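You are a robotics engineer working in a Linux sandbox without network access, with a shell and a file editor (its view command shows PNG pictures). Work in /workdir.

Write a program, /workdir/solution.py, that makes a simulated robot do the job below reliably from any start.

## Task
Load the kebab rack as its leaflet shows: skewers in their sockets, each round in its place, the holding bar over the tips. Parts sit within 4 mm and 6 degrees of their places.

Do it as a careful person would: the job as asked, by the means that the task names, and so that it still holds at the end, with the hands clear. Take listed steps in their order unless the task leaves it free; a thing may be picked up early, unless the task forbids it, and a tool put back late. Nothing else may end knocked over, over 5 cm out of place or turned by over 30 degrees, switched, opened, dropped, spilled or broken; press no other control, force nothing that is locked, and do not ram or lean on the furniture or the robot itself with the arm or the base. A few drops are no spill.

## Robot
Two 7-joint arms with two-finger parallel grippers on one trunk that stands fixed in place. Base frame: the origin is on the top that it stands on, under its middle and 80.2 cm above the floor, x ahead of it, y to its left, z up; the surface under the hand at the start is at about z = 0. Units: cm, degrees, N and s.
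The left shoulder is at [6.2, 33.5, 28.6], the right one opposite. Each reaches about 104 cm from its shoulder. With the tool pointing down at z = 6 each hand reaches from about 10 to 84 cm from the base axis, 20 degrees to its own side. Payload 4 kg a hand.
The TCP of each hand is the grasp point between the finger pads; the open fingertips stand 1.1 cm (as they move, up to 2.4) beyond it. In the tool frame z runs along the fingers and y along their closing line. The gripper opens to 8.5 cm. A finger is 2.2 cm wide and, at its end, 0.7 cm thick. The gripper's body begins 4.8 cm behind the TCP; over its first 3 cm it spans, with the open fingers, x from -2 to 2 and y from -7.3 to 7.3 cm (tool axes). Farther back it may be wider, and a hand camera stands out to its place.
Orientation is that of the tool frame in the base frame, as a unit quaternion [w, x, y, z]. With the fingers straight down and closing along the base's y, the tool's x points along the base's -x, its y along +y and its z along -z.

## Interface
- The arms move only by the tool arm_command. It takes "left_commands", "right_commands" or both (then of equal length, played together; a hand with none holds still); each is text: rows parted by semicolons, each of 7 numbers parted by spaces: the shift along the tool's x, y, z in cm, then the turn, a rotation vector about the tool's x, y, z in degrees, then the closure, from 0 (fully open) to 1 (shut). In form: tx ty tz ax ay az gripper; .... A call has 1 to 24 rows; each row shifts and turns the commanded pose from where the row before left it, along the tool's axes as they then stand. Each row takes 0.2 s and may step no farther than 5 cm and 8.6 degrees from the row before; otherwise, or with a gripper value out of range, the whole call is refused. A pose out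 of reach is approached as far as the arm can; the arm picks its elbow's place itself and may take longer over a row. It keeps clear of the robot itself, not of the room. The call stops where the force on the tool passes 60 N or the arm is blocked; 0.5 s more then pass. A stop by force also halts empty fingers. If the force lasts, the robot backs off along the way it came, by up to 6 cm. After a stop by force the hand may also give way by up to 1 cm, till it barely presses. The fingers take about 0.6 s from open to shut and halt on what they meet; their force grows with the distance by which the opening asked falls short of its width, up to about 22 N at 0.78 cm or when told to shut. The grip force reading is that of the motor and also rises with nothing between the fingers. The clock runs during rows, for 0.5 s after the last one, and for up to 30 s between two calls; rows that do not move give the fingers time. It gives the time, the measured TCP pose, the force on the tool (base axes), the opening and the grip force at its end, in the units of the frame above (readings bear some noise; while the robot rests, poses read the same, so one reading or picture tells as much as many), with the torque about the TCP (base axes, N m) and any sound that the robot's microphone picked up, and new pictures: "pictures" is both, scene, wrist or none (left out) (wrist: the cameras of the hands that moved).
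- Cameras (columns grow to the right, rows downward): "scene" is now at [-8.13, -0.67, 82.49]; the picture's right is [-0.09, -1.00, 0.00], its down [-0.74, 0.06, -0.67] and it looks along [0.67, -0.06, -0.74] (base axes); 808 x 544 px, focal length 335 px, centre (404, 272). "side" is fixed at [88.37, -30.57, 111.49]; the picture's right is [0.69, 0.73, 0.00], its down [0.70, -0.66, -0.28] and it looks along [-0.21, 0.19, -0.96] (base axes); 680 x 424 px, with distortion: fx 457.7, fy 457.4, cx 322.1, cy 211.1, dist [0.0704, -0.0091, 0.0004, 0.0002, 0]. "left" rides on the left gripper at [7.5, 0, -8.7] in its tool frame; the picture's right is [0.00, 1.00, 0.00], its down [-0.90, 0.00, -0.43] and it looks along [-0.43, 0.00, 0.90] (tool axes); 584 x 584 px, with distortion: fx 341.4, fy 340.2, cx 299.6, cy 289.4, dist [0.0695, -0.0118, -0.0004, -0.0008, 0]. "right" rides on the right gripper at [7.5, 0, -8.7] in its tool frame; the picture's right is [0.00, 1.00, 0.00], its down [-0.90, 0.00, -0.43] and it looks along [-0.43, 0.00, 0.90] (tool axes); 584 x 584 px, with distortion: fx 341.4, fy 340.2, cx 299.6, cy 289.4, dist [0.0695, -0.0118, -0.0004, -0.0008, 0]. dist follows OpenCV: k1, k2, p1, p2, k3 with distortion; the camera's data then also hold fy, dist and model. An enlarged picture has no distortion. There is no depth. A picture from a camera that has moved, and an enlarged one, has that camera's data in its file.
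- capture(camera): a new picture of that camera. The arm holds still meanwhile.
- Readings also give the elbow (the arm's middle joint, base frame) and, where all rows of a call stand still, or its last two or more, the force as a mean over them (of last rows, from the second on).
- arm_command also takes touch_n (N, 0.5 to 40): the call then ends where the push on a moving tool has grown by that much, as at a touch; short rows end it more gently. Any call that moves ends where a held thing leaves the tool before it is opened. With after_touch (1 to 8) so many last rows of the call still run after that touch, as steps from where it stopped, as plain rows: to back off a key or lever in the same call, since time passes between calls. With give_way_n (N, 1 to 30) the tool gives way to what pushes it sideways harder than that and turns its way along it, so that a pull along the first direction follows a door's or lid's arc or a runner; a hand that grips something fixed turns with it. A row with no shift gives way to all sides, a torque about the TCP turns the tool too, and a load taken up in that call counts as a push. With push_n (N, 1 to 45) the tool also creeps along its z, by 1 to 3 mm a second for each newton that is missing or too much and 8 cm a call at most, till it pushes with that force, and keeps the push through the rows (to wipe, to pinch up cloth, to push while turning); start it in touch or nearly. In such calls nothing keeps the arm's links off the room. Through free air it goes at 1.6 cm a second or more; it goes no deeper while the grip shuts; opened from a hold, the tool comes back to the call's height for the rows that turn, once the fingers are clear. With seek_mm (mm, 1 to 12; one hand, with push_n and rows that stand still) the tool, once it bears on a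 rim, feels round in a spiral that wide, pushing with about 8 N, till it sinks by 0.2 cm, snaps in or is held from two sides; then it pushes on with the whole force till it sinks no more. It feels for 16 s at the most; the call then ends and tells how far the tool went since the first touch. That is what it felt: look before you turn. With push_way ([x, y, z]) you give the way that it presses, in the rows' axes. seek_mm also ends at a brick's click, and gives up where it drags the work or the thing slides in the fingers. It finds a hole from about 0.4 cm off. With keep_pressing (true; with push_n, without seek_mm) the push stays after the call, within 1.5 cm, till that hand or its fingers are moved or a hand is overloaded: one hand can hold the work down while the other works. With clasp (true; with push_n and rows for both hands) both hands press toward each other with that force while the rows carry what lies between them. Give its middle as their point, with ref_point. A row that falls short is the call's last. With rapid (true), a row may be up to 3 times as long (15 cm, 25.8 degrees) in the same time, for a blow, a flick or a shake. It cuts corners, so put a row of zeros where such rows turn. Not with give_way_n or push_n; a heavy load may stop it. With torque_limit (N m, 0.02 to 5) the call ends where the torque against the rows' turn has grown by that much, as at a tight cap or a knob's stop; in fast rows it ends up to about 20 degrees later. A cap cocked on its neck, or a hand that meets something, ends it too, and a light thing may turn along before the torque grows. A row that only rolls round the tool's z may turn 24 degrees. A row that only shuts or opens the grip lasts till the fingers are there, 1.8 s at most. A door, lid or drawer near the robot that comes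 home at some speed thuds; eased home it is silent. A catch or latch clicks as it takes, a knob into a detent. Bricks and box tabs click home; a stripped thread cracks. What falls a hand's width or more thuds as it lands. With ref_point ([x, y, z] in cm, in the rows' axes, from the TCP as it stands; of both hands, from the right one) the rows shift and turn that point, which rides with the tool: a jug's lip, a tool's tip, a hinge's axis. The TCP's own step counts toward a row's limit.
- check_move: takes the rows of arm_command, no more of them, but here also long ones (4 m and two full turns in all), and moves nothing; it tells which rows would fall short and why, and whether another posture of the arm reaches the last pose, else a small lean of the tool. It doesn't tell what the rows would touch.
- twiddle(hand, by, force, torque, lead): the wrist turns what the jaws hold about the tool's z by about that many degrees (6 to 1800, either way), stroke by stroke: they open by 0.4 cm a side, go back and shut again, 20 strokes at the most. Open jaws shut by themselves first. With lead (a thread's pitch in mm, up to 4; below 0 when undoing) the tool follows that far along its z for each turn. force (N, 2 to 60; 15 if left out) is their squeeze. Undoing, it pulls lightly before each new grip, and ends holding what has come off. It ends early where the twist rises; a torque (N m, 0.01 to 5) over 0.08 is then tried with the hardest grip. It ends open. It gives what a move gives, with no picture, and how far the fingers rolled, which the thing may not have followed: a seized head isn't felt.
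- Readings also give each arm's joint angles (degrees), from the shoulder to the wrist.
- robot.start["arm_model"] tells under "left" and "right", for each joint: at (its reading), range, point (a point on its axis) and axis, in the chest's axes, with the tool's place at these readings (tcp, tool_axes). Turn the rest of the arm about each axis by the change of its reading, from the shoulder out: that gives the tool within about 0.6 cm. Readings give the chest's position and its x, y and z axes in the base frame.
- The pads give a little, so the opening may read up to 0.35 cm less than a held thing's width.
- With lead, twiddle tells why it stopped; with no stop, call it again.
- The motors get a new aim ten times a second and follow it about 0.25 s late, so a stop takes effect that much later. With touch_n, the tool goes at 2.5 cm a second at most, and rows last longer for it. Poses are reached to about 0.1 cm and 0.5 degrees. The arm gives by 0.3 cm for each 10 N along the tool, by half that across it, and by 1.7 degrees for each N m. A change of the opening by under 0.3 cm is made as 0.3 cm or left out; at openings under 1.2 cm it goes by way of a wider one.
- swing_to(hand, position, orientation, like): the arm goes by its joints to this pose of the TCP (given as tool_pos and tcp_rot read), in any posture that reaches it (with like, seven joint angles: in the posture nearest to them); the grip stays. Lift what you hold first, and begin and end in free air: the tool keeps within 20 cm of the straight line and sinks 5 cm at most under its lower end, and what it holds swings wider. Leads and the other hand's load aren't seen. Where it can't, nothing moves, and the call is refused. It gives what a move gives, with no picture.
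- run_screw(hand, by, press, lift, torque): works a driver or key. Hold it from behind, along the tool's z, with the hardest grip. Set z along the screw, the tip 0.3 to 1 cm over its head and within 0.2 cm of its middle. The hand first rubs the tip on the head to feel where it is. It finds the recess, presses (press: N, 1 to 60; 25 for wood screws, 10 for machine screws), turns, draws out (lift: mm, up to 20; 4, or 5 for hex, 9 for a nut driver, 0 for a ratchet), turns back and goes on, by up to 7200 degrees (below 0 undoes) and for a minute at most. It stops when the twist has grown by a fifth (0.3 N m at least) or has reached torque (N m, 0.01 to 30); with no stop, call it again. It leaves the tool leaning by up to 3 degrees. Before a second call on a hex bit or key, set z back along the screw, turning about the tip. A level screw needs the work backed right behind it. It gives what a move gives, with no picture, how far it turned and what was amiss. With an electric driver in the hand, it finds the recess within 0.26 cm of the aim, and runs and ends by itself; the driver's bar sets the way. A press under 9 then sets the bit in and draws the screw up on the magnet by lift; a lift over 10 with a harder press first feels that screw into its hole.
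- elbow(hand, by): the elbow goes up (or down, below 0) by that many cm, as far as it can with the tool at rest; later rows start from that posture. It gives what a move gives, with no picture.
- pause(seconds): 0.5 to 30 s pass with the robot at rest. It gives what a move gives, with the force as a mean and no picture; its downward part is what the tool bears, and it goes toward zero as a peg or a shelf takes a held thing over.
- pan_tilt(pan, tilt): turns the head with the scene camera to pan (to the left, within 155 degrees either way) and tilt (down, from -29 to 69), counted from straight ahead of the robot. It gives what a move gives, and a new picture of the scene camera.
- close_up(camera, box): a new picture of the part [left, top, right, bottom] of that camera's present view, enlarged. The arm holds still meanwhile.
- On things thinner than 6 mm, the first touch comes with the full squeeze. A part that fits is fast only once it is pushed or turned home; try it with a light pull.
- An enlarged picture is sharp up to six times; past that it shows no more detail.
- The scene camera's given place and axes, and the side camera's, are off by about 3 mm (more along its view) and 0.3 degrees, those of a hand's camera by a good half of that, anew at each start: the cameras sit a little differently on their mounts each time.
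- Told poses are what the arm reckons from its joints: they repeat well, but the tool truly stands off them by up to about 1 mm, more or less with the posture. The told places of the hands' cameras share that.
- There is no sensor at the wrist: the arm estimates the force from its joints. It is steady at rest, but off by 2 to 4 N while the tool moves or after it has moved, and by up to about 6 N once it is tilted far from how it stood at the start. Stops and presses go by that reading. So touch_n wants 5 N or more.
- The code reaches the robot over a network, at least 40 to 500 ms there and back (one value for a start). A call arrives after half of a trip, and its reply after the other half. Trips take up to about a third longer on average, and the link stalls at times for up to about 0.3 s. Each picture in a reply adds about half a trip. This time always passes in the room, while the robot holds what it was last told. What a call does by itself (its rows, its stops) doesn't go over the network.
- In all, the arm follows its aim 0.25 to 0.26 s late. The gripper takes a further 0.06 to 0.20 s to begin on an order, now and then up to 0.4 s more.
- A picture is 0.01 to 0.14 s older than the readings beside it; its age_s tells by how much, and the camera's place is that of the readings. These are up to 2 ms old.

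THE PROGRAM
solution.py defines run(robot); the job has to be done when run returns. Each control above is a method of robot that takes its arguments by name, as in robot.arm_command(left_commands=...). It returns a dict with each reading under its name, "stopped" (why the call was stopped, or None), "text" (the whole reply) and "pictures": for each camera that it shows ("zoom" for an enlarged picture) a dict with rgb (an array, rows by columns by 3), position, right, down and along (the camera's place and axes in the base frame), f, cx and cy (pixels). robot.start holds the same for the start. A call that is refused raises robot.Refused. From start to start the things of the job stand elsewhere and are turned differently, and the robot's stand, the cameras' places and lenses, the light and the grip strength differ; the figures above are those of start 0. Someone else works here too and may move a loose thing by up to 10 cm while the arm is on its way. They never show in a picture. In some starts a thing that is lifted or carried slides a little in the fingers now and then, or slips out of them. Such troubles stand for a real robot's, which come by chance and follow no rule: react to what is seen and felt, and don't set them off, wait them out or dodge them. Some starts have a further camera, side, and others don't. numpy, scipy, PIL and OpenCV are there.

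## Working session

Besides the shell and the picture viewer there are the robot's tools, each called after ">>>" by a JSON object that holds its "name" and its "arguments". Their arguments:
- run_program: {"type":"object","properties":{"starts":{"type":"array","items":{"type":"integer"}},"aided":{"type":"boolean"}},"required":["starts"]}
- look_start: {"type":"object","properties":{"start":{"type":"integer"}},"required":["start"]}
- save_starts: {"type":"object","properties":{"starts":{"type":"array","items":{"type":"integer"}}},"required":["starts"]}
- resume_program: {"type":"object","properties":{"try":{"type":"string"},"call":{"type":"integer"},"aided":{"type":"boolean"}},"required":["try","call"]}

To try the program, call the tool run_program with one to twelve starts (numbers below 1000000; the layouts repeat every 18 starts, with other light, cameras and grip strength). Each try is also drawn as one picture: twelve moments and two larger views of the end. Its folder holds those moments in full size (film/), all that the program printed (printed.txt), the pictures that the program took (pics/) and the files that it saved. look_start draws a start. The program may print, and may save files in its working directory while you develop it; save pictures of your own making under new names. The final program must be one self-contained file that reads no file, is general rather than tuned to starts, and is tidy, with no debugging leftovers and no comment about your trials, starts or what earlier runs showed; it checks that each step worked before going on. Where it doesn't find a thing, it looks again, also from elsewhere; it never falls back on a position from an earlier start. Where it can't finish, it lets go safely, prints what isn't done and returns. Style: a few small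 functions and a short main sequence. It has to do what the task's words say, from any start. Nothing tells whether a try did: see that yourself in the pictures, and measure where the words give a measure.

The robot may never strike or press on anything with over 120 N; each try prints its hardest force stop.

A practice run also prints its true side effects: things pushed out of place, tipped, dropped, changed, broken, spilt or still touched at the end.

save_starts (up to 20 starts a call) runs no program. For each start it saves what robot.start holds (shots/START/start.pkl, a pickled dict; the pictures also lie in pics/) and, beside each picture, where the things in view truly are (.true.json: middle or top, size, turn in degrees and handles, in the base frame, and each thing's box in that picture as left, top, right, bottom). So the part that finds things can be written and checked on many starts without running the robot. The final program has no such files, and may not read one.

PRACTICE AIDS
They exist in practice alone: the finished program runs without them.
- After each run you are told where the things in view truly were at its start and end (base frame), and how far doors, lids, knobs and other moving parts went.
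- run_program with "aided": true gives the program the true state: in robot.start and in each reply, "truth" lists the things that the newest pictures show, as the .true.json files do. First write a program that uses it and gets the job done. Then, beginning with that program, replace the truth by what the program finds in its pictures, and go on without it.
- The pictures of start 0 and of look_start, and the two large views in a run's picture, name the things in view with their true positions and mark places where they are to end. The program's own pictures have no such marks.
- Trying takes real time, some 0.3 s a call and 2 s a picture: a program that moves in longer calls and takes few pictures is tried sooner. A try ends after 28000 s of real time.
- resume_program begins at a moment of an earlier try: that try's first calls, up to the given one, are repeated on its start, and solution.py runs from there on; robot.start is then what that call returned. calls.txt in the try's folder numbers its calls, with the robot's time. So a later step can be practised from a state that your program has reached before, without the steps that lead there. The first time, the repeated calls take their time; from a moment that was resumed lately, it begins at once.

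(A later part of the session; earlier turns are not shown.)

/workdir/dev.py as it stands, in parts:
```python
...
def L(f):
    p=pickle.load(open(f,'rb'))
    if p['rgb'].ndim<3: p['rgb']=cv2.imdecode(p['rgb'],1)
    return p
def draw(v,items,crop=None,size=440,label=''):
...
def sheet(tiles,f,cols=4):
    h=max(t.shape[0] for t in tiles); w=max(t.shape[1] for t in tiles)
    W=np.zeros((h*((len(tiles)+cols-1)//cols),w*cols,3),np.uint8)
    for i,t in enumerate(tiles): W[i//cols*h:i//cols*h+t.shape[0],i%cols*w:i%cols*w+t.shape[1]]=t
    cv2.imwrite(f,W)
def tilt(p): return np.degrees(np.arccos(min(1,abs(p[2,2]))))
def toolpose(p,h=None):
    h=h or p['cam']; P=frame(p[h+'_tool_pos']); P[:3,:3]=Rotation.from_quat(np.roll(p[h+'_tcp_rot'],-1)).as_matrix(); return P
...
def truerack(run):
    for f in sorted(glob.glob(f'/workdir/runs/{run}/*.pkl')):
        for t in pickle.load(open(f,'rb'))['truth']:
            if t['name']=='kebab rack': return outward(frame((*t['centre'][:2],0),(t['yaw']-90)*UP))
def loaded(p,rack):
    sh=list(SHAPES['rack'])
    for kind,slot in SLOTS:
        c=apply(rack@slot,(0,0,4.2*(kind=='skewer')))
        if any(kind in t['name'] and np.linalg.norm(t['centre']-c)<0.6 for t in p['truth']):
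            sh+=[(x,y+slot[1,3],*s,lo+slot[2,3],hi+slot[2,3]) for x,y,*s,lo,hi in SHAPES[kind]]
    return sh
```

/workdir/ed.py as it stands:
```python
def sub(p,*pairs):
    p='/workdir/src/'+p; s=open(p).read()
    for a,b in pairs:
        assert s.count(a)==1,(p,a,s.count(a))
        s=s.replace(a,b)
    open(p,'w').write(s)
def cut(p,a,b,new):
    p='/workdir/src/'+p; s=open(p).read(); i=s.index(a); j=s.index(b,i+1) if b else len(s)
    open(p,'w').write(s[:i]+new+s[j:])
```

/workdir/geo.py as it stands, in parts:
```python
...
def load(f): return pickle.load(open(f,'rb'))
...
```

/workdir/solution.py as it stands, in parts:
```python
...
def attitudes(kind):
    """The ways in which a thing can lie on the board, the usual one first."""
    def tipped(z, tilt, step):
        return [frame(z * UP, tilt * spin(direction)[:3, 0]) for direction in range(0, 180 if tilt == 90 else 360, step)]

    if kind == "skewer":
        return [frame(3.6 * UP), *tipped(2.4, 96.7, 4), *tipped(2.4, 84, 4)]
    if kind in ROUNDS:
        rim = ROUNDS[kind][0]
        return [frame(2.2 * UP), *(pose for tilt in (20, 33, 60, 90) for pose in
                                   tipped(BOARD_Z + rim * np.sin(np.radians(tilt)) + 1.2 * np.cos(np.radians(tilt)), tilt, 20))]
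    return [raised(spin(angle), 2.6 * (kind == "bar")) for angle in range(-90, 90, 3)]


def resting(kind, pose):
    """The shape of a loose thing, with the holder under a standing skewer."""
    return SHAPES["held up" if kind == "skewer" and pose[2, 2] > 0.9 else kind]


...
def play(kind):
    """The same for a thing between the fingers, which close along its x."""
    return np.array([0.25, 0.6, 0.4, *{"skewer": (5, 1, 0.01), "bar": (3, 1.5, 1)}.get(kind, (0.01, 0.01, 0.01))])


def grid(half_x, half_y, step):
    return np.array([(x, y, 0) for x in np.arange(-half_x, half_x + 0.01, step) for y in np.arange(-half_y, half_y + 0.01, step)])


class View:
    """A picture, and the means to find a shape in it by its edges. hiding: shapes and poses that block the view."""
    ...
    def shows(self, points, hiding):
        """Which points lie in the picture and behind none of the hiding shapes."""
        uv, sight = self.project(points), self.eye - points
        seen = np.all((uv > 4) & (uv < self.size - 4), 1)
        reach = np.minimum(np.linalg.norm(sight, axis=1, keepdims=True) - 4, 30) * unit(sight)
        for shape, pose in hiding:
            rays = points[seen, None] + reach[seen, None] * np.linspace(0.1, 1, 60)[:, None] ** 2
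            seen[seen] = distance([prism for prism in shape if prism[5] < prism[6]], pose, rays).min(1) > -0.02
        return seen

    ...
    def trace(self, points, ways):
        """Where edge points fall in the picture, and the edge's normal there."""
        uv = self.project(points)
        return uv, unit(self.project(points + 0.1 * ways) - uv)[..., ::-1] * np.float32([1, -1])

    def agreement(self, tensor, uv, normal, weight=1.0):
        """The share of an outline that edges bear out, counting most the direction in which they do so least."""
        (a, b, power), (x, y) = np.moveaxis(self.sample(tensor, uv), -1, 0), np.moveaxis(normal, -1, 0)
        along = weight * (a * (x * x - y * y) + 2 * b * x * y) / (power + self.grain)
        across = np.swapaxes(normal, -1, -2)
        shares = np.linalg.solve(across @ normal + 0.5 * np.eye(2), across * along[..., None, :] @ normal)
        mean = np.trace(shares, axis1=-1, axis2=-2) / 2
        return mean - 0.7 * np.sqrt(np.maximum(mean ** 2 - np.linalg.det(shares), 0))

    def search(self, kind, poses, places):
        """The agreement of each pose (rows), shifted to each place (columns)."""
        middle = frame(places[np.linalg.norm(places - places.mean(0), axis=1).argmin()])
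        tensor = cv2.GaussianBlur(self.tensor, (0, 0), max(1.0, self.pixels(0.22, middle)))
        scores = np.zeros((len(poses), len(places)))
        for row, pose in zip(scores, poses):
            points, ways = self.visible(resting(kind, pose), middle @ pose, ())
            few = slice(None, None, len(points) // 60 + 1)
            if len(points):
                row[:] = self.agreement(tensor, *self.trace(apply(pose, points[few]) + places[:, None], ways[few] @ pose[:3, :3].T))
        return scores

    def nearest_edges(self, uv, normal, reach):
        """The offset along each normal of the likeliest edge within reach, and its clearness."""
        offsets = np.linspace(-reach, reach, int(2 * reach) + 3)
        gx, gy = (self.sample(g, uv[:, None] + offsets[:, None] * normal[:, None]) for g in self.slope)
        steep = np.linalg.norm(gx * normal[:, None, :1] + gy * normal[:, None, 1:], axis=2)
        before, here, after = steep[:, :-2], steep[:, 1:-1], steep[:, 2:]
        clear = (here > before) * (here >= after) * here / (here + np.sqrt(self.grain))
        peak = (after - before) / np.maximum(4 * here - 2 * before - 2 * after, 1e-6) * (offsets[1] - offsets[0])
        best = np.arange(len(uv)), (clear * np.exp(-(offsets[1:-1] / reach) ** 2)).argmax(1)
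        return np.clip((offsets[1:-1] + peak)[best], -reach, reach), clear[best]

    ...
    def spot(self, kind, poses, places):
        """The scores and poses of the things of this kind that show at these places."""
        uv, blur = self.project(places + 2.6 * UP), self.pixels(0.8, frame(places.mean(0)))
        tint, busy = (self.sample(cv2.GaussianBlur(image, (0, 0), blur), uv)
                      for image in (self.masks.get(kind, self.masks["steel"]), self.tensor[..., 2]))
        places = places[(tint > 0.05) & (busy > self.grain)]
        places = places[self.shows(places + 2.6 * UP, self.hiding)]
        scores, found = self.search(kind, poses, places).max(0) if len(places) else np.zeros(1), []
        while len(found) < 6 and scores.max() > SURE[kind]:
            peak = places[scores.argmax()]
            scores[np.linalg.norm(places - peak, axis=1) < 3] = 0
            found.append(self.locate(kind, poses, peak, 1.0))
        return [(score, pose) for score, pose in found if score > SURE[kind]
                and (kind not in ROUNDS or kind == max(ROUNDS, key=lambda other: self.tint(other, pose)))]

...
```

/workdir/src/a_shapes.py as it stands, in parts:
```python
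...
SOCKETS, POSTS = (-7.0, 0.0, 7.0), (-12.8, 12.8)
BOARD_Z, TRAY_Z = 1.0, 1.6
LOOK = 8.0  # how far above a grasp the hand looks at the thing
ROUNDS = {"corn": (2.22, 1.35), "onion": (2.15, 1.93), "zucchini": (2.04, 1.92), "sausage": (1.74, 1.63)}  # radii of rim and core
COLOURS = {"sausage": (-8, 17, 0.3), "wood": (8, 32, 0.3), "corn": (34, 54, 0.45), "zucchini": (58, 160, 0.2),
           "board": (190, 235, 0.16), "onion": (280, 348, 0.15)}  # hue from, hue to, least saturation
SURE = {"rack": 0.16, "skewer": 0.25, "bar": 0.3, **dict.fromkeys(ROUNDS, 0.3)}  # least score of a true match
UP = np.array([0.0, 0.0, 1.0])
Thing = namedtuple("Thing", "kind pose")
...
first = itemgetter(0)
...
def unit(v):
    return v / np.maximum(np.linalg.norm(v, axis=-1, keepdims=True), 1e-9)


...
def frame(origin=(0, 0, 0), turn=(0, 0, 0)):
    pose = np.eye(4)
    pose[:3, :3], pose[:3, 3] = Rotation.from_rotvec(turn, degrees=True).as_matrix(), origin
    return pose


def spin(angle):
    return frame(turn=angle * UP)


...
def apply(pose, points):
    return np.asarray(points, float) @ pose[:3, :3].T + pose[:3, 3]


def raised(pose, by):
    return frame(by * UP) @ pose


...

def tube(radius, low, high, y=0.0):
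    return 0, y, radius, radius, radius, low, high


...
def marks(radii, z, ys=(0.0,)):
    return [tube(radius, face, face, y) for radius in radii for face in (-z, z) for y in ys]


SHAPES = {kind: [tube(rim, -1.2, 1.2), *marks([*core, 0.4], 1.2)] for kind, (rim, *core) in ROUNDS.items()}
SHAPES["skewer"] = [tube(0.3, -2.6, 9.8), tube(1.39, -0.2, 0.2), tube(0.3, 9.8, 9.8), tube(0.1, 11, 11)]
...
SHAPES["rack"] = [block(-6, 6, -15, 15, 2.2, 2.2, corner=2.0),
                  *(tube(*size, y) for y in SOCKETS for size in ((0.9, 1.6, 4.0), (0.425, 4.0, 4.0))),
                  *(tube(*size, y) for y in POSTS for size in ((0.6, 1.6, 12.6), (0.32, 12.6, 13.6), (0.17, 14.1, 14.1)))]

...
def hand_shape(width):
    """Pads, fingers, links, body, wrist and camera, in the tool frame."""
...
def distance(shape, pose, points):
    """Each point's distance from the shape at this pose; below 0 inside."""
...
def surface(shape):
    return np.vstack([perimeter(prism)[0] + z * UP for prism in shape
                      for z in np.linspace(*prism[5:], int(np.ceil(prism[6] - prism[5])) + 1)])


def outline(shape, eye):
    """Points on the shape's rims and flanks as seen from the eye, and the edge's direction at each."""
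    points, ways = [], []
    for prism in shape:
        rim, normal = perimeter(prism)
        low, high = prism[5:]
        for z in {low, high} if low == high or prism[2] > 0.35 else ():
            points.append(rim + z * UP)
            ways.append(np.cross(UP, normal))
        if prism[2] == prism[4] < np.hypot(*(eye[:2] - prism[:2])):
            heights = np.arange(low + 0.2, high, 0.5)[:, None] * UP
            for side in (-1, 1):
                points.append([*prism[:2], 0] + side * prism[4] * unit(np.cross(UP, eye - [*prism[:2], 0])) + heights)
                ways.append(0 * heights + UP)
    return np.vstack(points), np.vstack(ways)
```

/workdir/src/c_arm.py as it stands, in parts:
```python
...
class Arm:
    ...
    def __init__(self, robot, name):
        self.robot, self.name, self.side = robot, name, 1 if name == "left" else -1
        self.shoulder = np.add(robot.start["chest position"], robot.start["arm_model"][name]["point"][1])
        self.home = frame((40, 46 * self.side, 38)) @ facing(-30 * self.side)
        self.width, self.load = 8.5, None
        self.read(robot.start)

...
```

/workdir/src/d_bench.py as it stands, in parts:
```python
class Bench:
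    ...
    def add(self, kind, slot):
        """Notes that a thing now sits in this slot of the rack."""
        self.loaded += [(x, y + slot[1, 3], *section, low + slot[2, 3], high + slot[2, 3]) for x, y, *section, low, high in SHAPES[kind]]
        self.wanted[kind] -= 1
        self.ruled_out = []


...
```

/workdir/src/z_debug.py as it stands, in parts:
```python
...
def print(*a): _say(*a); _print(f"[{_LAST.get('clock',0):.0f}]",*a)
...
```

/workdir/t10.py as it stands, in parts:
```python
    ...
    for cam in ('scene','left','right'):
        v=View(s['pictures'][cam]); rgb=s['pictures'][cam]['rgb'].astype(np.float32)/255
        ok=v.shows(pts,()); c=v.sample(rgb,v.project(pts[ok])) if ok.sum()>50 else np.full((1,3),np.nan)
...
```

View /workdir/v/a.png

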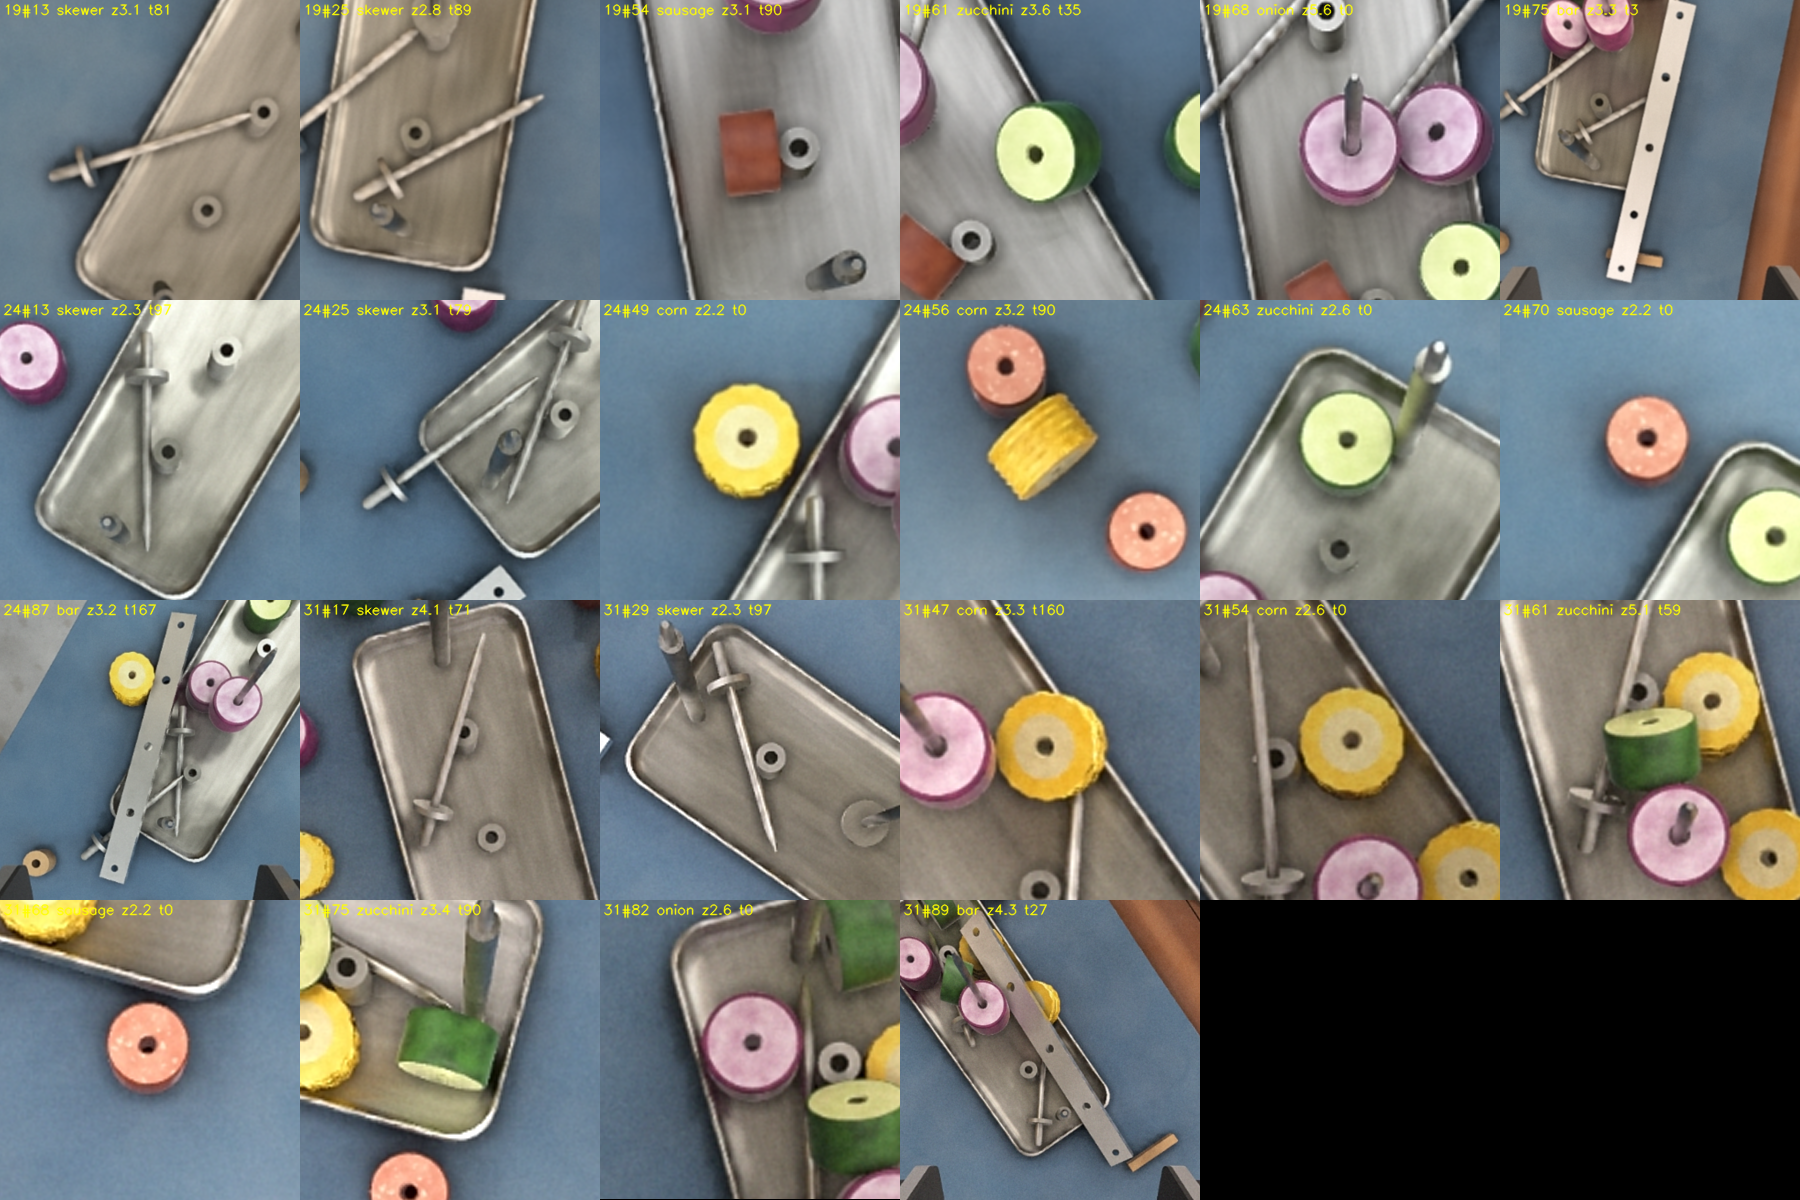

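```bash
cd /workdir && cp -r src old/src_v2 && cat > src/b_view.py <<'E'


def attitudes(kind):
    """The ways in which a thing can lie on the board, the usual one first."""
    def tipped(z, tilt, step):
        return [frame(z * UP, tilt * spin(way)[:3, 0]) for way in range(0, 180 if tilt == 90 else 360, step)]

    if kind == "skewer":
        return [frame(3.6 * UP), *tipped(2.4, 96.7, 4), *tipped(2.4, 85, 4), *tipped(2.8, 70, 4)]
    if kind in ROUNDS:
        heights = {tilt: BOARD_Z + abs(frame(turn=(0, tilt, 0))[2, :3]) @ (ROUNDS[kind][0], 0, 1.2) for tilt in (18, 35, 60, 90)}
        return [frame(2.2 * UP), *(pose for tilt, z in heights.items() for pose in tipped(z, tilt, 20))]
    return [raised(spin(angle), z) for z in {"bar": (2.6, 1.4, 3.8), "rack": [0]}[kind] for angle in range(-90, 90, 3)]


def resting(kind, pose):
    """The shape of a loose thing, with the holder under a standing skewer."""
    return SHAPES["held up" if kind == "skewer" and pose[2, 2] > 0.9 else kind]


def slack(kind, pose):
    """How far a fit may shift a thing that lies about along its axes, turn it about them, and make it oval."""
    if kind in ("rack", "bar"):
        return 0.4, 0.4, 0.3, 2 * (kind == "bar"), 6 * (kind == "bar"), 2, 0, 0
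    tipped, oval = abs(pose[2, 2]) < 0.995, OVAL * (kind in ROUNDS)
    return 0.4, 0.4, 0.4 if tipped else 0.15, 6 * tipped, 6 * tipped, 0, oval, oval


def play(kind):
    """The same for a thing between the fingers, which close along its x."""
    return np.array([0.25, 0.6, 0.4, *{"skewer": (5, 1, 0, 0, 0), "bar": (3, 1.5, 1, 0, 0)}.get(kind, (0, 0, 0, OVAL, OVAL))])


def displaced(pose, change):
    """The pose after a shift, a turn and a squeeze that makes circles oval."""
    squeeze = np.eye(4)
    squeeze[:2, :2] += change[6:], (change[7], -change[6])
    return pose @ frame(change[:3], change[3:6]) @ squeeze


def white(robot, camera):
    """The colour in which this camera shows what is grey, as most of its first picture is."""
    pixels = robot.start["pictures"][camera]["rgb"].reshape(-1, 3) + 0.5
    return np.float32(np.median(pixels / pixels[:, 1:2], 0))


def agreement(support, normal):
    """The share of an outline that edges bear out, counting most the direction in which they do so least."""
    across = np.swapaxes(normal, -1, -2)
    shares = np.linalg.solve(across @ normal + 0.5 * np.eye(2), across * support[..., None, :] @ normal)
    mean = np.trace(shares, axis1=-1, axis2=-2) / 2
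    return mean - 0.7 * np.sqrt(np.maximum(mean ** 2 - np.linalg.det(shares), 0))


class View:
    """A picture, its colours and its edges. hiding: shapes and poses that block the view."""

    def __init__(self, picture, grey, hiding=()):
        self.camera, self.hiding = picture, list(hiding)
        self.eye = np.array(picture["position"], float)
        self.axes = np.array([picture["right"], picture["down"], picture["along"]], float)
        self.size = np.array(picture["rgb"].shape[1::-1])
        rgb = cv2.GaussianBlur(picture["rgb"].astype(np.float32) / 255, (0, 0), 0.8)
        hue, saturation, value = cv2.split(cv2.cvtColor(rgb / grey, cv2.COLOR_RGB2HSV))
        exposed = (value > 0.08) & (rgb[..., 1] < 0.95)
        self.masks = {name: np.float32(((hue - low) % 360 < high - low) & (saturation > least) & exposed)
                      for name, (low, high, least) in COLOURS.items()}
        self.masks["steel"] = np.float32(sum(self.masks.values()) == 0)
        self.slope = gx, gy = [cv2.Sobel(rgb, -1, *way, scale=1 / 8) for way in ((1, 0), (0, 1))]
        self.tensor = np.dstack([(gx * gx - gy * gy).sum(2), 2 * (gx * gy).sum(2), (gx * gx + gy * gy).sum(2)])
        self.grain = 4 * np.percentile(self.tensor[..., 2], 30) + 2e-4

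    def project(self, points):
        c, local = self.camera, ((points - self.eye) @ self.axes.T).astype(np.float32)
        x, y = (local[..., i] / np.maximum(local[..., 2], 0.1) for i in (0, 1))
        if "dist" in c:
            (k1, k2, p1, p2, _), r2 = map(float, c["dist"]), np.minimum(x * x + y * y, 3)
            gain = 1 + r2 * (k1 + k2 * r2) + 2 * (p1 * y + p2 * x)
            x, y = x * gain + p2 * r2, y * gain + p1 * r2
        return np.stack([c["cx"] + c["f"] * x, c["cy"] + c.get("fy", c["f"]) * y], -1)

    def pixels(self, length, pose):
        return length * self.camera["f"] / np.linalg.norm(pose[:3, 3] - self.eye)

    def box(self, points):
        uv = self.project(points)
        return [int(edge) for edge in (*np.clip(uv.min(0), 0, self.size - 20), *np.clip(uv.max(0), 20, self.size))]

    @staticmethod
    def sample(image, uv):
        flat = np.resize(uv.astype(np.float32) - 0.5, (uv.size // 2000 + 1, 1000, 2))
        values = cv2.remap(image, flat, None, cv2.INTER_LINEAR).reshape(-1, *image.shape[2:])
        return values[:uv.size // 2].reshape(uv.shape[:-1] + image.shape[2:])

    def shows(self, points, hiding):
        """Which points lie in the picture and behind none of the hiding shapes."""
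        uv, sight = self.project(points), self.eye - points
        seen = np.all((uv > 4) & (uv < self.size - 4), 1)
        reach = np.minimum(np.linalg.norm(sight, axis=1, keepdims=True) - 4, 30) * unit(sight)
        for shape, pose in hiding:
            rays = points[seen, None] + reach[seen, None] * np.linspace(0.1, 1, 60)[:, None] ** 2
            seen[seen] = distance([prism for prism in shape if prism[5] < prism[6]], pose, rays).min(1) > -0.02
        return seen

    def visible(self, shape, pose, hiding):
        """The points of the shape's outline that show, and the edge's direction at each."""
        coarse = [prism for prism in shape if self.pixels(prism[2], raised(pose, prism[6])) > 1.3]
        points, ways = outline(coarse or shape, apply(np.linalg.inv(pose), self.eye))
        seen = self.shows(apply(pose, points), [(shape, pose), *hiding])
        return points[seen], ways[seen]

    def trace(self, points, ways):
        """Where edge points fall in the picture, and the edge's normal there."""
        uv = self.project(points)
        return uv, unit(self.project(points + 0.1 * ways) - uv)[..., ::-1] * np.float32([1, -1])

    def support(self, tensor, uv, normal):
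        """From 1 where a clear edge has this normal, to -1 where it runs across."""
        (a, b, power), (x, y) = np.moveaxis(self.sample(tensor, uv), -1, 0), np.moveaxis(normal, -1, 0)
        return (a * (x * x - y * y) + 2 * b * x * y) / (power + self.grain)

    def discount(self, shape, pose):
        """Takes note of a known thing: it hides what lies behind it, and its edges count for nothing else."""
        points, ways = self.visible(shape, pose, ())
        strokes = self.project(apply(pose, np.stack([points - 0.5 * ways, points + 0.5 * ways], 1)))
        cv2.polylines(self.tensor, np.int32(strokes), False, 0, int(self.pixels(0.5, pose)) + 1)
        self.hiding.append((shape, pose))

    def tint(self, kind, pose):
        """How much of a thing at this pose has this kind's colour."""
        points = apply(pose, surface([prism for prism in SHAPES[kind] if prism[5] < prism[6]]) * 0.85)
        shown = self.sample(self.masks.get(kind, self.masks["steel"]), self.project(points))[self.shows(points, self.hiding)]
        return shown.sum() / max(len(shown), len(points) / 2)

    def search(self, kind, poses, places):
        """The agreement of each pose (rows), shifted to each place (columns)."""
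        middle = frame(places[np.linalg.norm(places - places.mean(0), axis=1).argmin()])
        tensor = cv2.GaussianBlur(self.tensor, (0, 0), max(1.0, self.pixels(0.22, middle)))
        scores = np.zeros((len(poses), len(places)))
        for row, pose in zip(scores, poses):
            points, ways = self.visible(resting(kind, pose), middle @ pose, ())
            few = slice(None, None, len(points) // 60 + 1)
            if len(points):
                uv, normal = self.trace(apply(pose, points[few]) + places[:, None], ways[few] @ pose[:3, :3].T)
                row[:] = agreement(self.support(tensor, uv, normal), normal)
        return scores

    def nearest_edges(self, uv, normal, reach):
        """The offset along each normal of the likeliest edge within reach, and its clearness."""
        offsets = np.linspace(-reach, reach, int(2 * reach) + 3)
        gx, gy = (self.sample(g, uv[:, None] + offsets[:, None] * normal[:, None]) for g in self.slope)
        steep = np.linalg.norm(gx * normal[:, None, :1] + gy * normal[:, None, 1:], axis=2)
        before, here, after = steep[:, :-2], steep[:, 1:-1], steep[:, 2:]
        clear = (here > before) * (here >= after) * here / (here + np.sqrt(self.grain))
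        peak = (after - before) / np.maximum(4 * here - 2 * before - 2 * after, 1e-6) * (offsets[1] - offsets[0])
        best = np.arange(len(uv)), (clear * np.exp(-(offsets[1:-1] / reach) ** 2)).argmax(1)
        return np.clip((offsets[1:-1] + peak)[best], -reach, reach), clear[best]

    def pull(self, points, ways, pose, reach):
        """For each point of an outline: its way to the nearest edge, how each change of pose moves it, and its support."""
        uv, normal = self.trace(apply(pose, points), ways @ pose[:3, :3].T)
        motions = np.array([*np.eye(3)[:, None] + 0 * points, *np.cross(np.radians(np.eye(3))[:, None], points),
                            points * (1, -1, 0), points[:, [1, 0, 2]] * (1, 1, 0)])
        slope = ((self.project(apply(pose, points + 0.1 * motions)) - uv) * normal).sum(2) / 0.1
        return *self.nearest_edges(uv, normal, reach), slope.T, self.support(self.tensor, uv, normal), normal


def settle(outlines, pose, slack, change):
    """Draws the outlines of some views, at pose and moved by change, onto their edges; gives the score and the change."""
    stiffness, size = np.diag(np.maximum(slack, 1e-4) ** -2.0), outlines[0][0].pixels(1, pose)
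    for reach in np.geomspace(max(3, 0.4 * size), max(2.5, 0.15 * size), 6):
        pulls = (view.pull(points, ways, displaced(pose, change), reach) for view, points, ways in outlines)
        offset, clear, slope, support, normal = map(np.concatenate, zip(*pulls))
        step = 0 * change
        for scale in np.geomspace(reach, reach / 3, 4):
            hold = clear / (1 + ((offset - slope @ step) / scale) ** 2) ** 2
            step = np.linalg.solve(slope.T * hold @ slope + stiffness, slope.T * hold @ offset - stiffness @ change)
        change = change + step
    return agreement(hold * support, normal) - 0.005 * change @ stiffness @ change, change


def fit(views, shape, pose, slack, tries=12):
    """The score (about 0.3 to 0.8 where the shape is there) and pose of the best match near pose, in all views at once."""
    starts = np.random.default_rng(0).uniform(-1, 1, (tries, 8)) * slack * np.linspace(0, 1, tries)[:, None]
    for _ in range(2):
        outlines = [(view, *view.visible(shape, displaced(pose, starts[0]), view.hiding)) for view in views]
        outlines = [seen for seen in outlines if len(seen[1]) >= 15]
        if not outlines:
            return 0.0, pose
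        score, *starts = max((settle(outlines, pose, slack, start) for start in starts), key=first)
    return score, pose @ frame(starts[0][:3], starts[0][3:6])


def match(views, kind, pose, tries=4):
    """As fit, for a thing at rest; it counts for less where it lacks its colour."""
    score, pose = fit(views, resting(kind, pose), pose, slack(kind, pose), tries)
    return score * min(1, max(view.tint(kind, pose) for view in views) / TINT.get(kind, 0.1)), pose


def locate(views, kind, poses, near, reach):
    """The score and pose of a thing within reach of that point that lies in one of these poses; the first is favoured."""
    places = grid(reach, reach, 0.33) + near * (1 - UP)
    scores, found = sum(view.search(kind, poses, places) for view in views), []
    for i in {0, *scores.max(1).argsort()[-6:]}:
        score, pose = match(views, kind, frame(places[scores[i].argmax()]) @ poses[i])
        found.append((score * (1.15 if i == 0 else 1), pose))
    return max(found, key=first)


def spot(views, kind, poses, places):
    """The scores and poses of the things of this kind that show at these places."""
    view = views[0]
    uv, blur = view.project(places + 2.6 * UP), view.pixels(0.8, frame(places.mean(0)))
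    tint, busy = (view.sample(cv2.GaussianBlur(image, (0, 0), blur), uv)
                  for image in (view.masks.get(kind, view.masks["steel"]), view.tensor[..., 2]))
    places = places[(tint > 0.05) & (busy > view.grain)]
    places = places[view.shows(places + 2.6 * UP, view.hiding)]
    scores, found = view.search(kind, poses, places).max(0) if len(places) else np.zeros(1), []
    while len(found) < 6 and scores.max() > SURE[kind]:
        peak = places[scores.argmax()]
        scores[np.linalg.norm(places - peak, axis=1) < 3] = 0
        found.append(locate(views, kind, poses, peak, 1.0))
    return [(score, pose) for score, pose in found if score > SURE[kind]]
E
python - <<'E'
from ed import *
sub('a_shapes.py',("BOARD_Z, TRAY_Z = 1.0, 1.6","BOARD_Z, TRAY_Z = 1.0, 1.4"),
("((0.9, 1.6, 4.0),","((0.9, TRAY_Z, 4.0),"),("((0.6, 1.6, 12.6),","((0.6, TRAY_Z, 12.6),"),
('''UP = np.array''','''TINT = {"skewer": 0.4, "bar": 0.5, **dict.fromkeys(ROUNDS, 0.15)}  # least share of its colour in a true match
OVAL = 0.025  # how far the rounds are from being round
UP = np.array'''),
('''def tube(''','''def grid(half_x, half_y, step):
    return np.array([(x, y, 0) for x in np.arange(-half_x, half_x + 0.01, step) for y in np.arange(-half_y, half_y + 0.01, step)])


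def tube('''))
E
cat >> dev.py <<'E'
_G={}
def grey(run,cam):
    if (run,cam) not in _G:
        px=cv2.imread(f'/workdir/runs/{run}/pics/000_{cam}.png')[:,:,::-1].reshape(-1,3)+.5; _G[run,cam]=np.float32(np.median(px/px[:,1:2],0))
    return _G[run,cam]
def V(run,n):
    p=L(f'/workdir/runs/{run}/{n:03d}.pkl'); c=p['cam'] or 'scene'
    if c=='scene': return View(p,grey(run,c))
    o=p[c+'_opening']; return View(p,grey(run,c),[(hand_shape(o-0.15*(o>1))[:9],toolpose(p))])
def tmid(kind,pose): return apply(pose,(0,0,{'skewer':4.2,'rack':7.6}.get(kind,0)))
def terr(v,kind,pose):
    c=[t for t in v.camera['truth'] if kind in t['name']]
    if not c: return np.full(3,99.),None
    t=min(c,key=lambda t:np.linalg.norm(t['centre']-tmid(kind,pose))); return tmid(kind,pose)-t['centre'],t.get('tilt')
E
cat > t12.py <<'E'
from dev import *
for run,ns,kind,c in [('019_start24',[26],'onion',(69,19.4)),('019_start24',[27],'onion',(69,19.4)),('019_start24',[26,27],'onion',(69,19.4)),('019_start24',[71],'zucchini',(44,-19)),('019_start19',[31],'corn',(42.4,-18.3)),('019_start19',[42],'zucchini',(65,-10)),('019_start19',[43],'zucchini',(65,-10)),('019_start19',[42,43],'zucchini',(65,-10)),('019_start24',[38],'onion',(47.8,-7))]:
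    vs=[V(run,n) for n in ns]; t=time.time()
    s,q=locate(vs,kind,attitudes(kind),np.array([*c,0]),3)
    s2,q2=locate(vs,kind,attitudes(kind)[1:],np.array([*c,0]),3)
    print(ns,kind,f'{s:.2f} tilt {tilt(q):.0f}',terr(vs[0],kind,q),f'tipped {s2:.2f} {tilt(q2):.0f} tint {vs[0].tint(kind,q):.2f} {time.time()-t:.1f}s')
E
python t12.py
```

```text
[26] onion 0.52 tilt 15 (array([0.05, 0.04, 0.48]), 0) tipped 0.56 9 tint 0.33 1.3s
[27] onion 0.47 tilt 19 (array([-0.14,  0.1 ,  0.12]), 0) tipped 0.47 19 tint 0.16 1.0s
[26, 27] onion 0.42 tilt 0 (array([0.17, 0.26, 0.21]), 0) tipped 0.40 8 tint 0.27 2.1s
[71] zucchini 0.30 tilt 25 (array([ 0.41, -0.27,  0.33]), 0) tipped 0.34 17 tint 0.16 1.0s
[31] corn 0.53 tilt 0 (array([-0.01, -0.1 ,  0.39]), 0) tipped 0.54 14 tint 0.98 1.0s
[42] zucchini 0.36 tilt 20 (array([-0.26,  0.47,  0.07]), 0) tipped 0.37 14 tint 1.00 0.9s
[43] zucchini 0.32 tilt 0 (array([-0.2 ,  0.08, -0.13]), 0) tipped 0.31 20 tint 0.95 1.0s
[42, 43] zucchini 0.34 tilt 0 (array([-0.2 ,  0.08, -0.15]), 0) tipped 0.33 10 tint 1.00 1.8s
[38] onion 0.52 tilt 21 (array([0.28, 0.41, 0.54]), 0) tipped 0.60 21 tint 0.26 1.3s
```

```bash
cd /workdir && cat > t14.py <<'E'
from dev import *
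S=[]; rng=np.random.default_rng(0)
for run in ['017_start0','017_start5','017_start12','017_start13','019_start19','019_start24','019_start31']:
    rack=truerack(run)
    for f in sorted(glob.glob(f'runs/{run}/*.pkl')):
        n=int(f[-7:-4]); p=pickle.load(open(f,'rb'))
        if p['cam'] not in('left','right') or 'dist' not in p or p[p['cam']+'_opening']<4.9: continue
        v=V(run,n)
        for t in p['truth']:
            k=next((k for k in ROUNDS if k in t['name']),None)
            if not k or 'tilt' not in t or t['centre'][2]>5.3: continue
            c=np.array(t['centre']); d=c-v.eye; r=np.linalg.norm(d)
            if r<14 or r>42 or -d[2]/r<0.85: continue
            if not v.shows(c+grid(2.5,2.5,2.5)+UP,v.hiding+[(loaded(p,rack),rack)]).all(): continue
            tl=min(t['tilt'],180-t['tilt'])
            S.append((run,n,k,c,tl,r))
flat=[s for s in S if s[4]<3]; tip=[s for s in S if s[4]>=3]
print(len(flat),len(tip))
flat=[flat[i] for i in rng.permutation(len(flat))]; flat=sorted(flat,key=lambda s:s[5]>24)[:100]
pickle.dump(flat+tip[:40],open('v/rounds.pk','wb'))
# radii: fit one ring alone with z free
for k in ROUNDS:
    out=[]
    for run,n,kk,c,tl,r in flat:
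        if kk!=k or r>24: continue
        v=V(run,n); s,q=fit([v],SHAPES[k],frame(c),(0.4,0.4,0.01,0,0,0,OVAL,OVAL))
        ang=np.radians(np.arange(0,360,5)); rr=np.arange(0.2,2.6,0.01)
        pts=np.stack([rr[:,None]*np.cos(ang),rr[:,None]*np.sin(ang),1.2+0*rr[:,None]*ang],-1)
        im=v.sample(v.camera['rgb'].astype(np.float32),v.project(apply(q,pts))); g=np.linalg.norm(np.gradient(im,axis=0),axis=2).mean(1)
        out.append(g/g.max())
    g=np.mean(out,0); print(k,len(out),[(round(rr[i],2),round(float(g[i]),2)) for i in range(3,len(g)-3) if g[i]==g[i-3:i+4].max() and g[i]>0.1])
    print('   ',g[130:230:4].round(2))
E
python t14.py
```

```text
173 15
corn 15 [(np.float64(0.36), 0.98), (np.float64(1.38), 0.2), (np.float64(2.25), 0.66)]
    [0.07 0.04 0.03 0.02 0.02 0.02 0.02 0.02 0.02 0.02 0.02 0.02 0.02 0.02 0.03 0.06 0.16 0.35 0.57 0.66 0.54 0.36 0.2  0.13 0.09]
onion 34 [(np.float64(0.37), 0.91), (np.float64(1.94), 0.8), (np.float64(2.13), 0.24)]
    [0.03 0.04 0.04 0.04 0.03 0.03 0.03 0.04 0.05 0.18 0.54 0.8  0.65 0.39 0.25 0.24 0.24 0.22 0.19 0.14 0.1  0.07 0.06 0.06 0.05]
zucchini 19 [(np.float64(0.37), 0.94), (np.float64(1.96), 0.84)]
    [0.02 0.02 0.02 0.02 0.02 0.02 0.02 0.02 0.04 0.11 0.39 0.76 0.82 0.6  0.35 0.21 0.14 0.1  0.07 0.05 0.05 0.05 0.05 0.05 0.05]
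sausage 19 [(np.float64(0.38), 0.93), (np.float64(1.72), 0.81)]
    [0.05 0.05 0.08 0.2  0.48 0.76 0.75 0.46 0.28 0.19 0.13 0.1  0.08 0.07 0.07 0.07 0.07 0.06 0.06 0.06 0.06 0.05 0.05 0.05 0.05]
```

```bash
cd /workdir && python - <<'E'
from ed import *
sub('a_shapes.py',
('''ROUNDS = {"corn": (2.22, 1.35), "onion": (2.15, 1.93), "zucchini": (2.04, 1.92), "sausage": (1.74, 1.63)}  # radii of rim and core''',
'''ROUNDS = {"corn": (2.25, 2.25, 1.38), "onion": (2.15, 2.15, 1.94), "zucchini": (2.05, 1.96),
          "sausage": (1.75, 1.72)}  # the radius, then those of the rings that show on a face'''),
('''*marks([*core, 0.4], 1.2)] for kind, (rim, *core) in''','''*marks([*rings, 0.38], 1.2)] for kind, (rim, *rings) in'''),
('''        for z in {low, high} if low == high or prism[2] > 0.35 else ():
''','''        faces = {low, high} if low == high or prism[2] > 0.35 else set()
        if low < high and prism[4] > 1.5:  # a round's near face is given by its rings
            faces.discard(np.clip(eye[2], low, high))
        for z in faces:
'''))
sub('b_view.py',
("[cv2.Sobel(rgb, -1, *way, scale=1 / 8)","[cv2.Sobel(TONE(rgb), -1, *way, scale=1 / 8)"),
("return agreement(hold * support, normal) -","return agreement(hold * support, normal) * (len(normal) / len(outlines) / 100) ** ALPHA[0] -"),
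("def attitudes(","TONE = lambda rgb: rgb\nALPHA = [0]\n\n\ndef attitudes("))
E
cat > t15.py <<'E'
from dev import *
import dev,sys
S=pickle.load(open('v/rounds.pk','rb')); S=S[:100:2]+S[100:]
def test(label):
    R=[]
    for run,n,k,c,tl,r in S:
        v=V(run,n); s,q=locate([v],k,attitudes(k),c,1); R.append((s,tl,tilt(q),*(q[:3,3]-c),v.tint(k,q),list(ROUNDS).index(k)))
    R=np.array(R); f=R[:,1]<3
    print(label,'flat wrong',(R[f,2]>5).sum(),'of',f.sum(),'score',np.percentile(R[f,0],[0,10,50]),'xy',np.abs(R[f,3:5]).max().round(2),'tint',[R[R[:,7]==i,6].min().round(2) for i in range(4)])
    print('    tipped',R[~f,1].astype(int),'\n       got',R[~f,2].astype(int),'min score',R[~f,0].min().round(2),flush=True)
for name in sys.argv[1:]:
    tone,a=name.split(',')
    dev.TONE={'lin':lambda x:x,'sqrt':lambda x:1.4*np.sqrt(x),'log':lambda x:0.55*np.log(x+0.08)}[tone]; ALPHA[0]=float(a); test(name)
E
(python t15.py lin,0 lin,0.5 sqrt,0.5 > v/o1 &  python t15.py log,0 log,0.5 log,0.8 > v/o2; wait); cat v/o1 v/o2
```

```text
lin,0 flat wrong 23 of 50 score [0.   0.15 0.59] xy 0.56 tint [np.float64(0.0), np.float64(0.16), np.float64(0.03), np.float64(0.0)]
    tipped [23 90 90 33 33 33 90 35 90 29 90 22 90 20 27] 
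       got [35 88 88 32 33 39 89 33 89 18 88  0 81 20 84] min score 0.11
lin,0.5 flat wrong 16 of 50 score [0.   0.12 0.51] xy 0.56 tint [np.float64(0.0), np.float64(0.16), np.float64(0.03), np.float64(0.0)]
    tipped [23 90 90 33 33 33 90 35 90 29 90 22 90 20 27] 
       got [35 88 88 33 33 23 89 33 89 11 17  0 81 20 84] min score 0.1
sqrt,0.5 flat wrong 18 of 50 score [0.   0.16 0.47] xy 0.77 tint [np.float64(0.0), np.float64(0.12), np.float64(0.05), np.float64(0.0)]
    tipped [23 90 90 33 33 33 90 35 90 29 90 22 90 20 27] 
       got [35 88 88 32 32 29 88 31 89 10 88  0 81 20 29] min score 0.09
log,0 flat wrong 24 of 50 score [0.   0.19 0.53] xy 0.74 tint [np.float64(0.0), np.float64(0.13), np.float64(0.04), np.float64(0.0)]
    tipped [23 90 90 33 33 33 90 35 90 29 90 22 90 20 27] 
       got [33 89 88 36 33 40 88 14 89 10  0  0 81 16  0] min score 0.09
log,0.5 flat wrong 20 of 50 score [0.   0.14 0.45] xy 0.74 tint [np.float64(0.0), np.float64(0.13), np.float64(0.04), np.float64(0.0)]
    tipped [23 90 90 33 33 33 90 35 90 29 90 22 90 20 27] 
       got [33 89 88 36 33 23 88 24 89 10 88  0 81 21 67] min score 0.08
log,0.8 flat wrong 20 of 50 score [0.   0.12 0.39] xy 0.74 tint [np.float64(0.0), np.float64(0.13), np.float64(0.04), np.float64(0.0)]
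    tipped [23 90 90 33 33 33 90 35 90 29 90 22 90 20 27] 
       got [33 89 88 36 33 29 88 24 89 10 88  0 81 21 67] min score 0.08
```

```bash
cd /workdir && cat > t16.py <<'E'
from dev import *
S=pickle.load(open('v/rounds.pk','rb')); S=S[:100:2]
ALPHA[0]=0.5; T=[]
for run,n,k,c,tl,r in S:
    v=V(run,n); s,q=locate([v],k,attitudes(k),c,1); s0,q0=fit([v],SHAPES[k],frame(c),slack(k,frame(c))); tn=v.tint(k,q0)
    if tilt(q)>5 or tn<0.15: T.append(draw(v,[(SHAPES[k],q)],size=260,label=f'{run[9:]}#{n} {s:.2f}/{s0:.2f} t{tilt(q):.0f} c{tn:.2f}'))
sheet(T[:21],'v/a.png',7)
E
python t16.py
```

```text
(no output)
```

View /workdir/v/a.png

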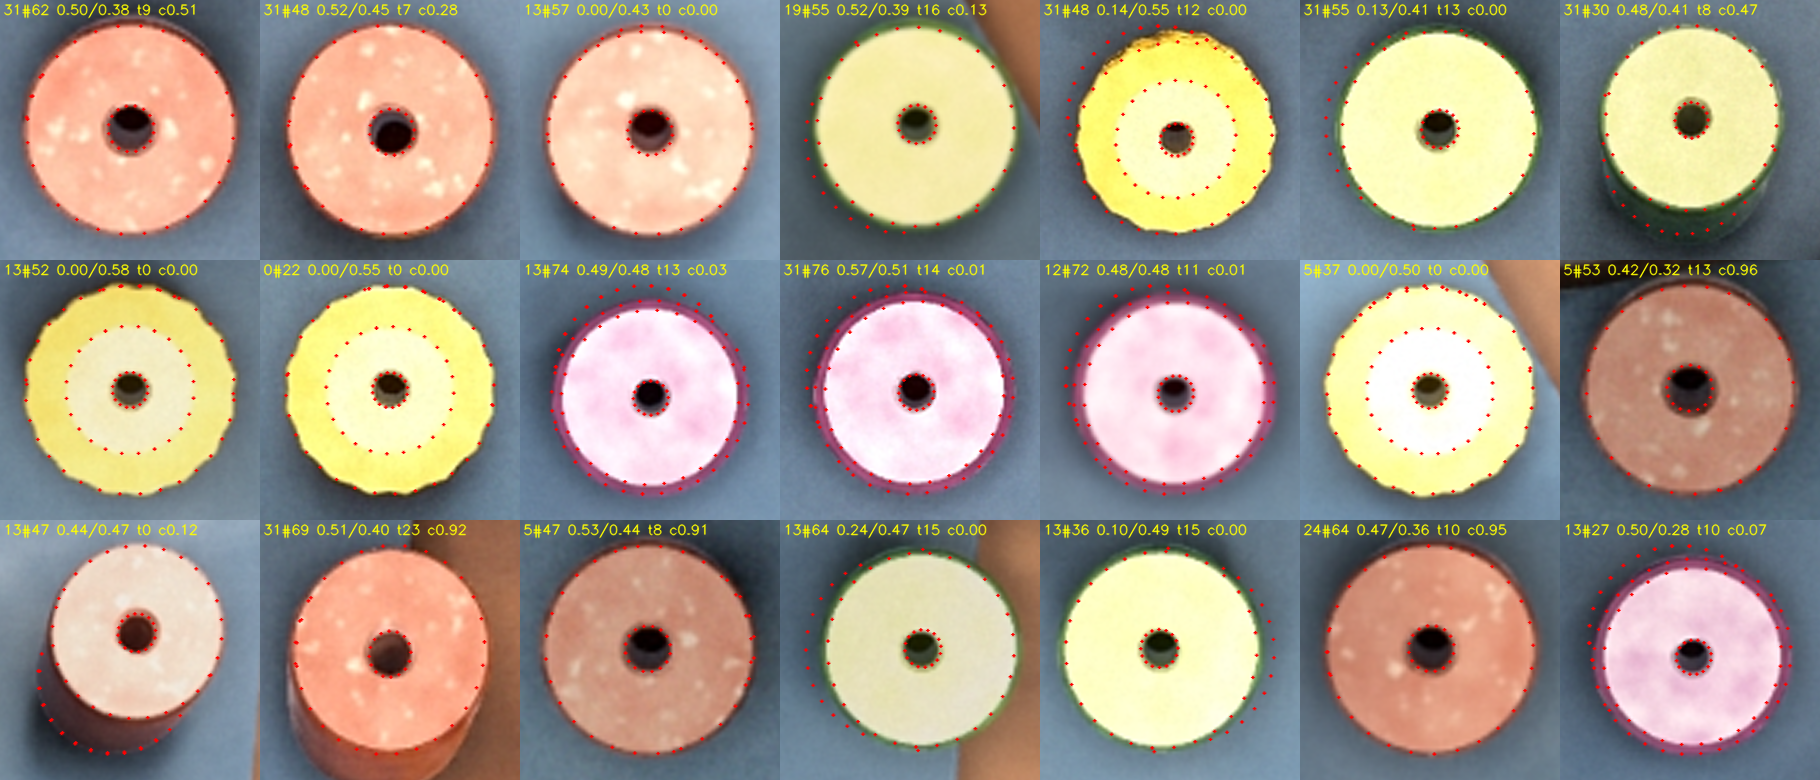

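```bash
cd /workdir && python - <<'E'
from ed import *
cut('a_shapes.py','COLOURS =','SURE =','''COLOURS = {"sausage": (-10, 30, 0.12), "wood": (8, 32, 0.3), "corn": (32, 66, 0.25), "zucchini": (50, 165, 0.12),
           "board": (190, 235, 0.2), "onion": (275, 350, 0.1)}  # hue from, hue to, least saturation
''')
sub('a_shapes.py',('''TINT = {"skewer": 0.4, "bar": 0.5, **dict.fromkeys(ROUNDS, 0.15)}  # least share of its colour in a true match
''',''))
sub('b_view.py',
("0.4, 0.4, 0.4 if tipped else 0.15, 6","0.4, 0.4, 0.4, 6"),
("        exposed = (value > 0.08) & (rgb[..., 1] < 0.95)\n",""),("& exposed)","& (value > 0.08))"),
('''np.float32(sum(self.masks.values()) == 0)''','''np.float32(saturation < 0.35) * (1 - self.masks["board"])'''),
('''        points = apply(pose, surface([prism for prism in SHAPES[kind] if prism[5] < prism[6]]) * 0.85)
''','''        points = apply(pose, surface([np.add(SHAPES[kind][0], 0.12 * np.array([0, 0, -1, -1, -1, 1, -1])).clip([0] * 5 + [-9] * 2)]))
'''),
("/ TINT.get(kind, 0.1))","/ 0.4)"))
E
sed -i 's/for i in range(4)\])/for i in range(4)].__repr__().replace("np.float64",""))/' t15.py
(python t15.py lin,0 lin,0.5  > v/o1 &  python t15.py log,0.5 lin,0.8 > v/o2; wait); cat v/o1 v/o2
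```

```text
lin,0 flat wrong 11 of 50 score [0.5  0.54 0.67] xy 0.56 tint [(0.31), (0.59), (0.49), (0.32)]
    tipped [23 90 90 33 33 33 90 35 90 29 90 22 90 20 27] 
       got [18 88 88 32 33 39 89  0 89 18 88 19 81 20 84] min score 0.13
lin,0.5 flat wrong 6 of 50 score [0.36 0.5  0.55] xy 0.56 tint [(0.31), (0.59), (0.49), (0.32)]
    tipped [23 90 90 33 33 33 90 35 90 29 90 22 90 20 27] 
       got [18 88 88 33 33 23 89 33 89 11 17 19 81 20 84] min score 0.11
log,0.5 flat wrong 8 of 50 score [0.34 0.43 0.5 ] xy 0.41 tint [(0.32), (0.62), (0.42), (0.25)]
    tipped [23 90 90 33 33 33 90 35 90 29 90 22 90 20 27] 
       got [ 0 89 88 36 33 23 88 24 89 10 88 18 81 21 67] min score 0.12
lin,0.8 flat wrong 4 of 50 score [0.3  0.41 0.51] xy 0.31 tint [(0.31), (0.59), (0.49), (0.25)]
    tipped [23 90 90 33 33 33 90 35 90 29 90 22 90 20 27] 
       got [18 88 88 33 33 28 89 33 89 11 17 19 81 20 84] min score 0.1
```

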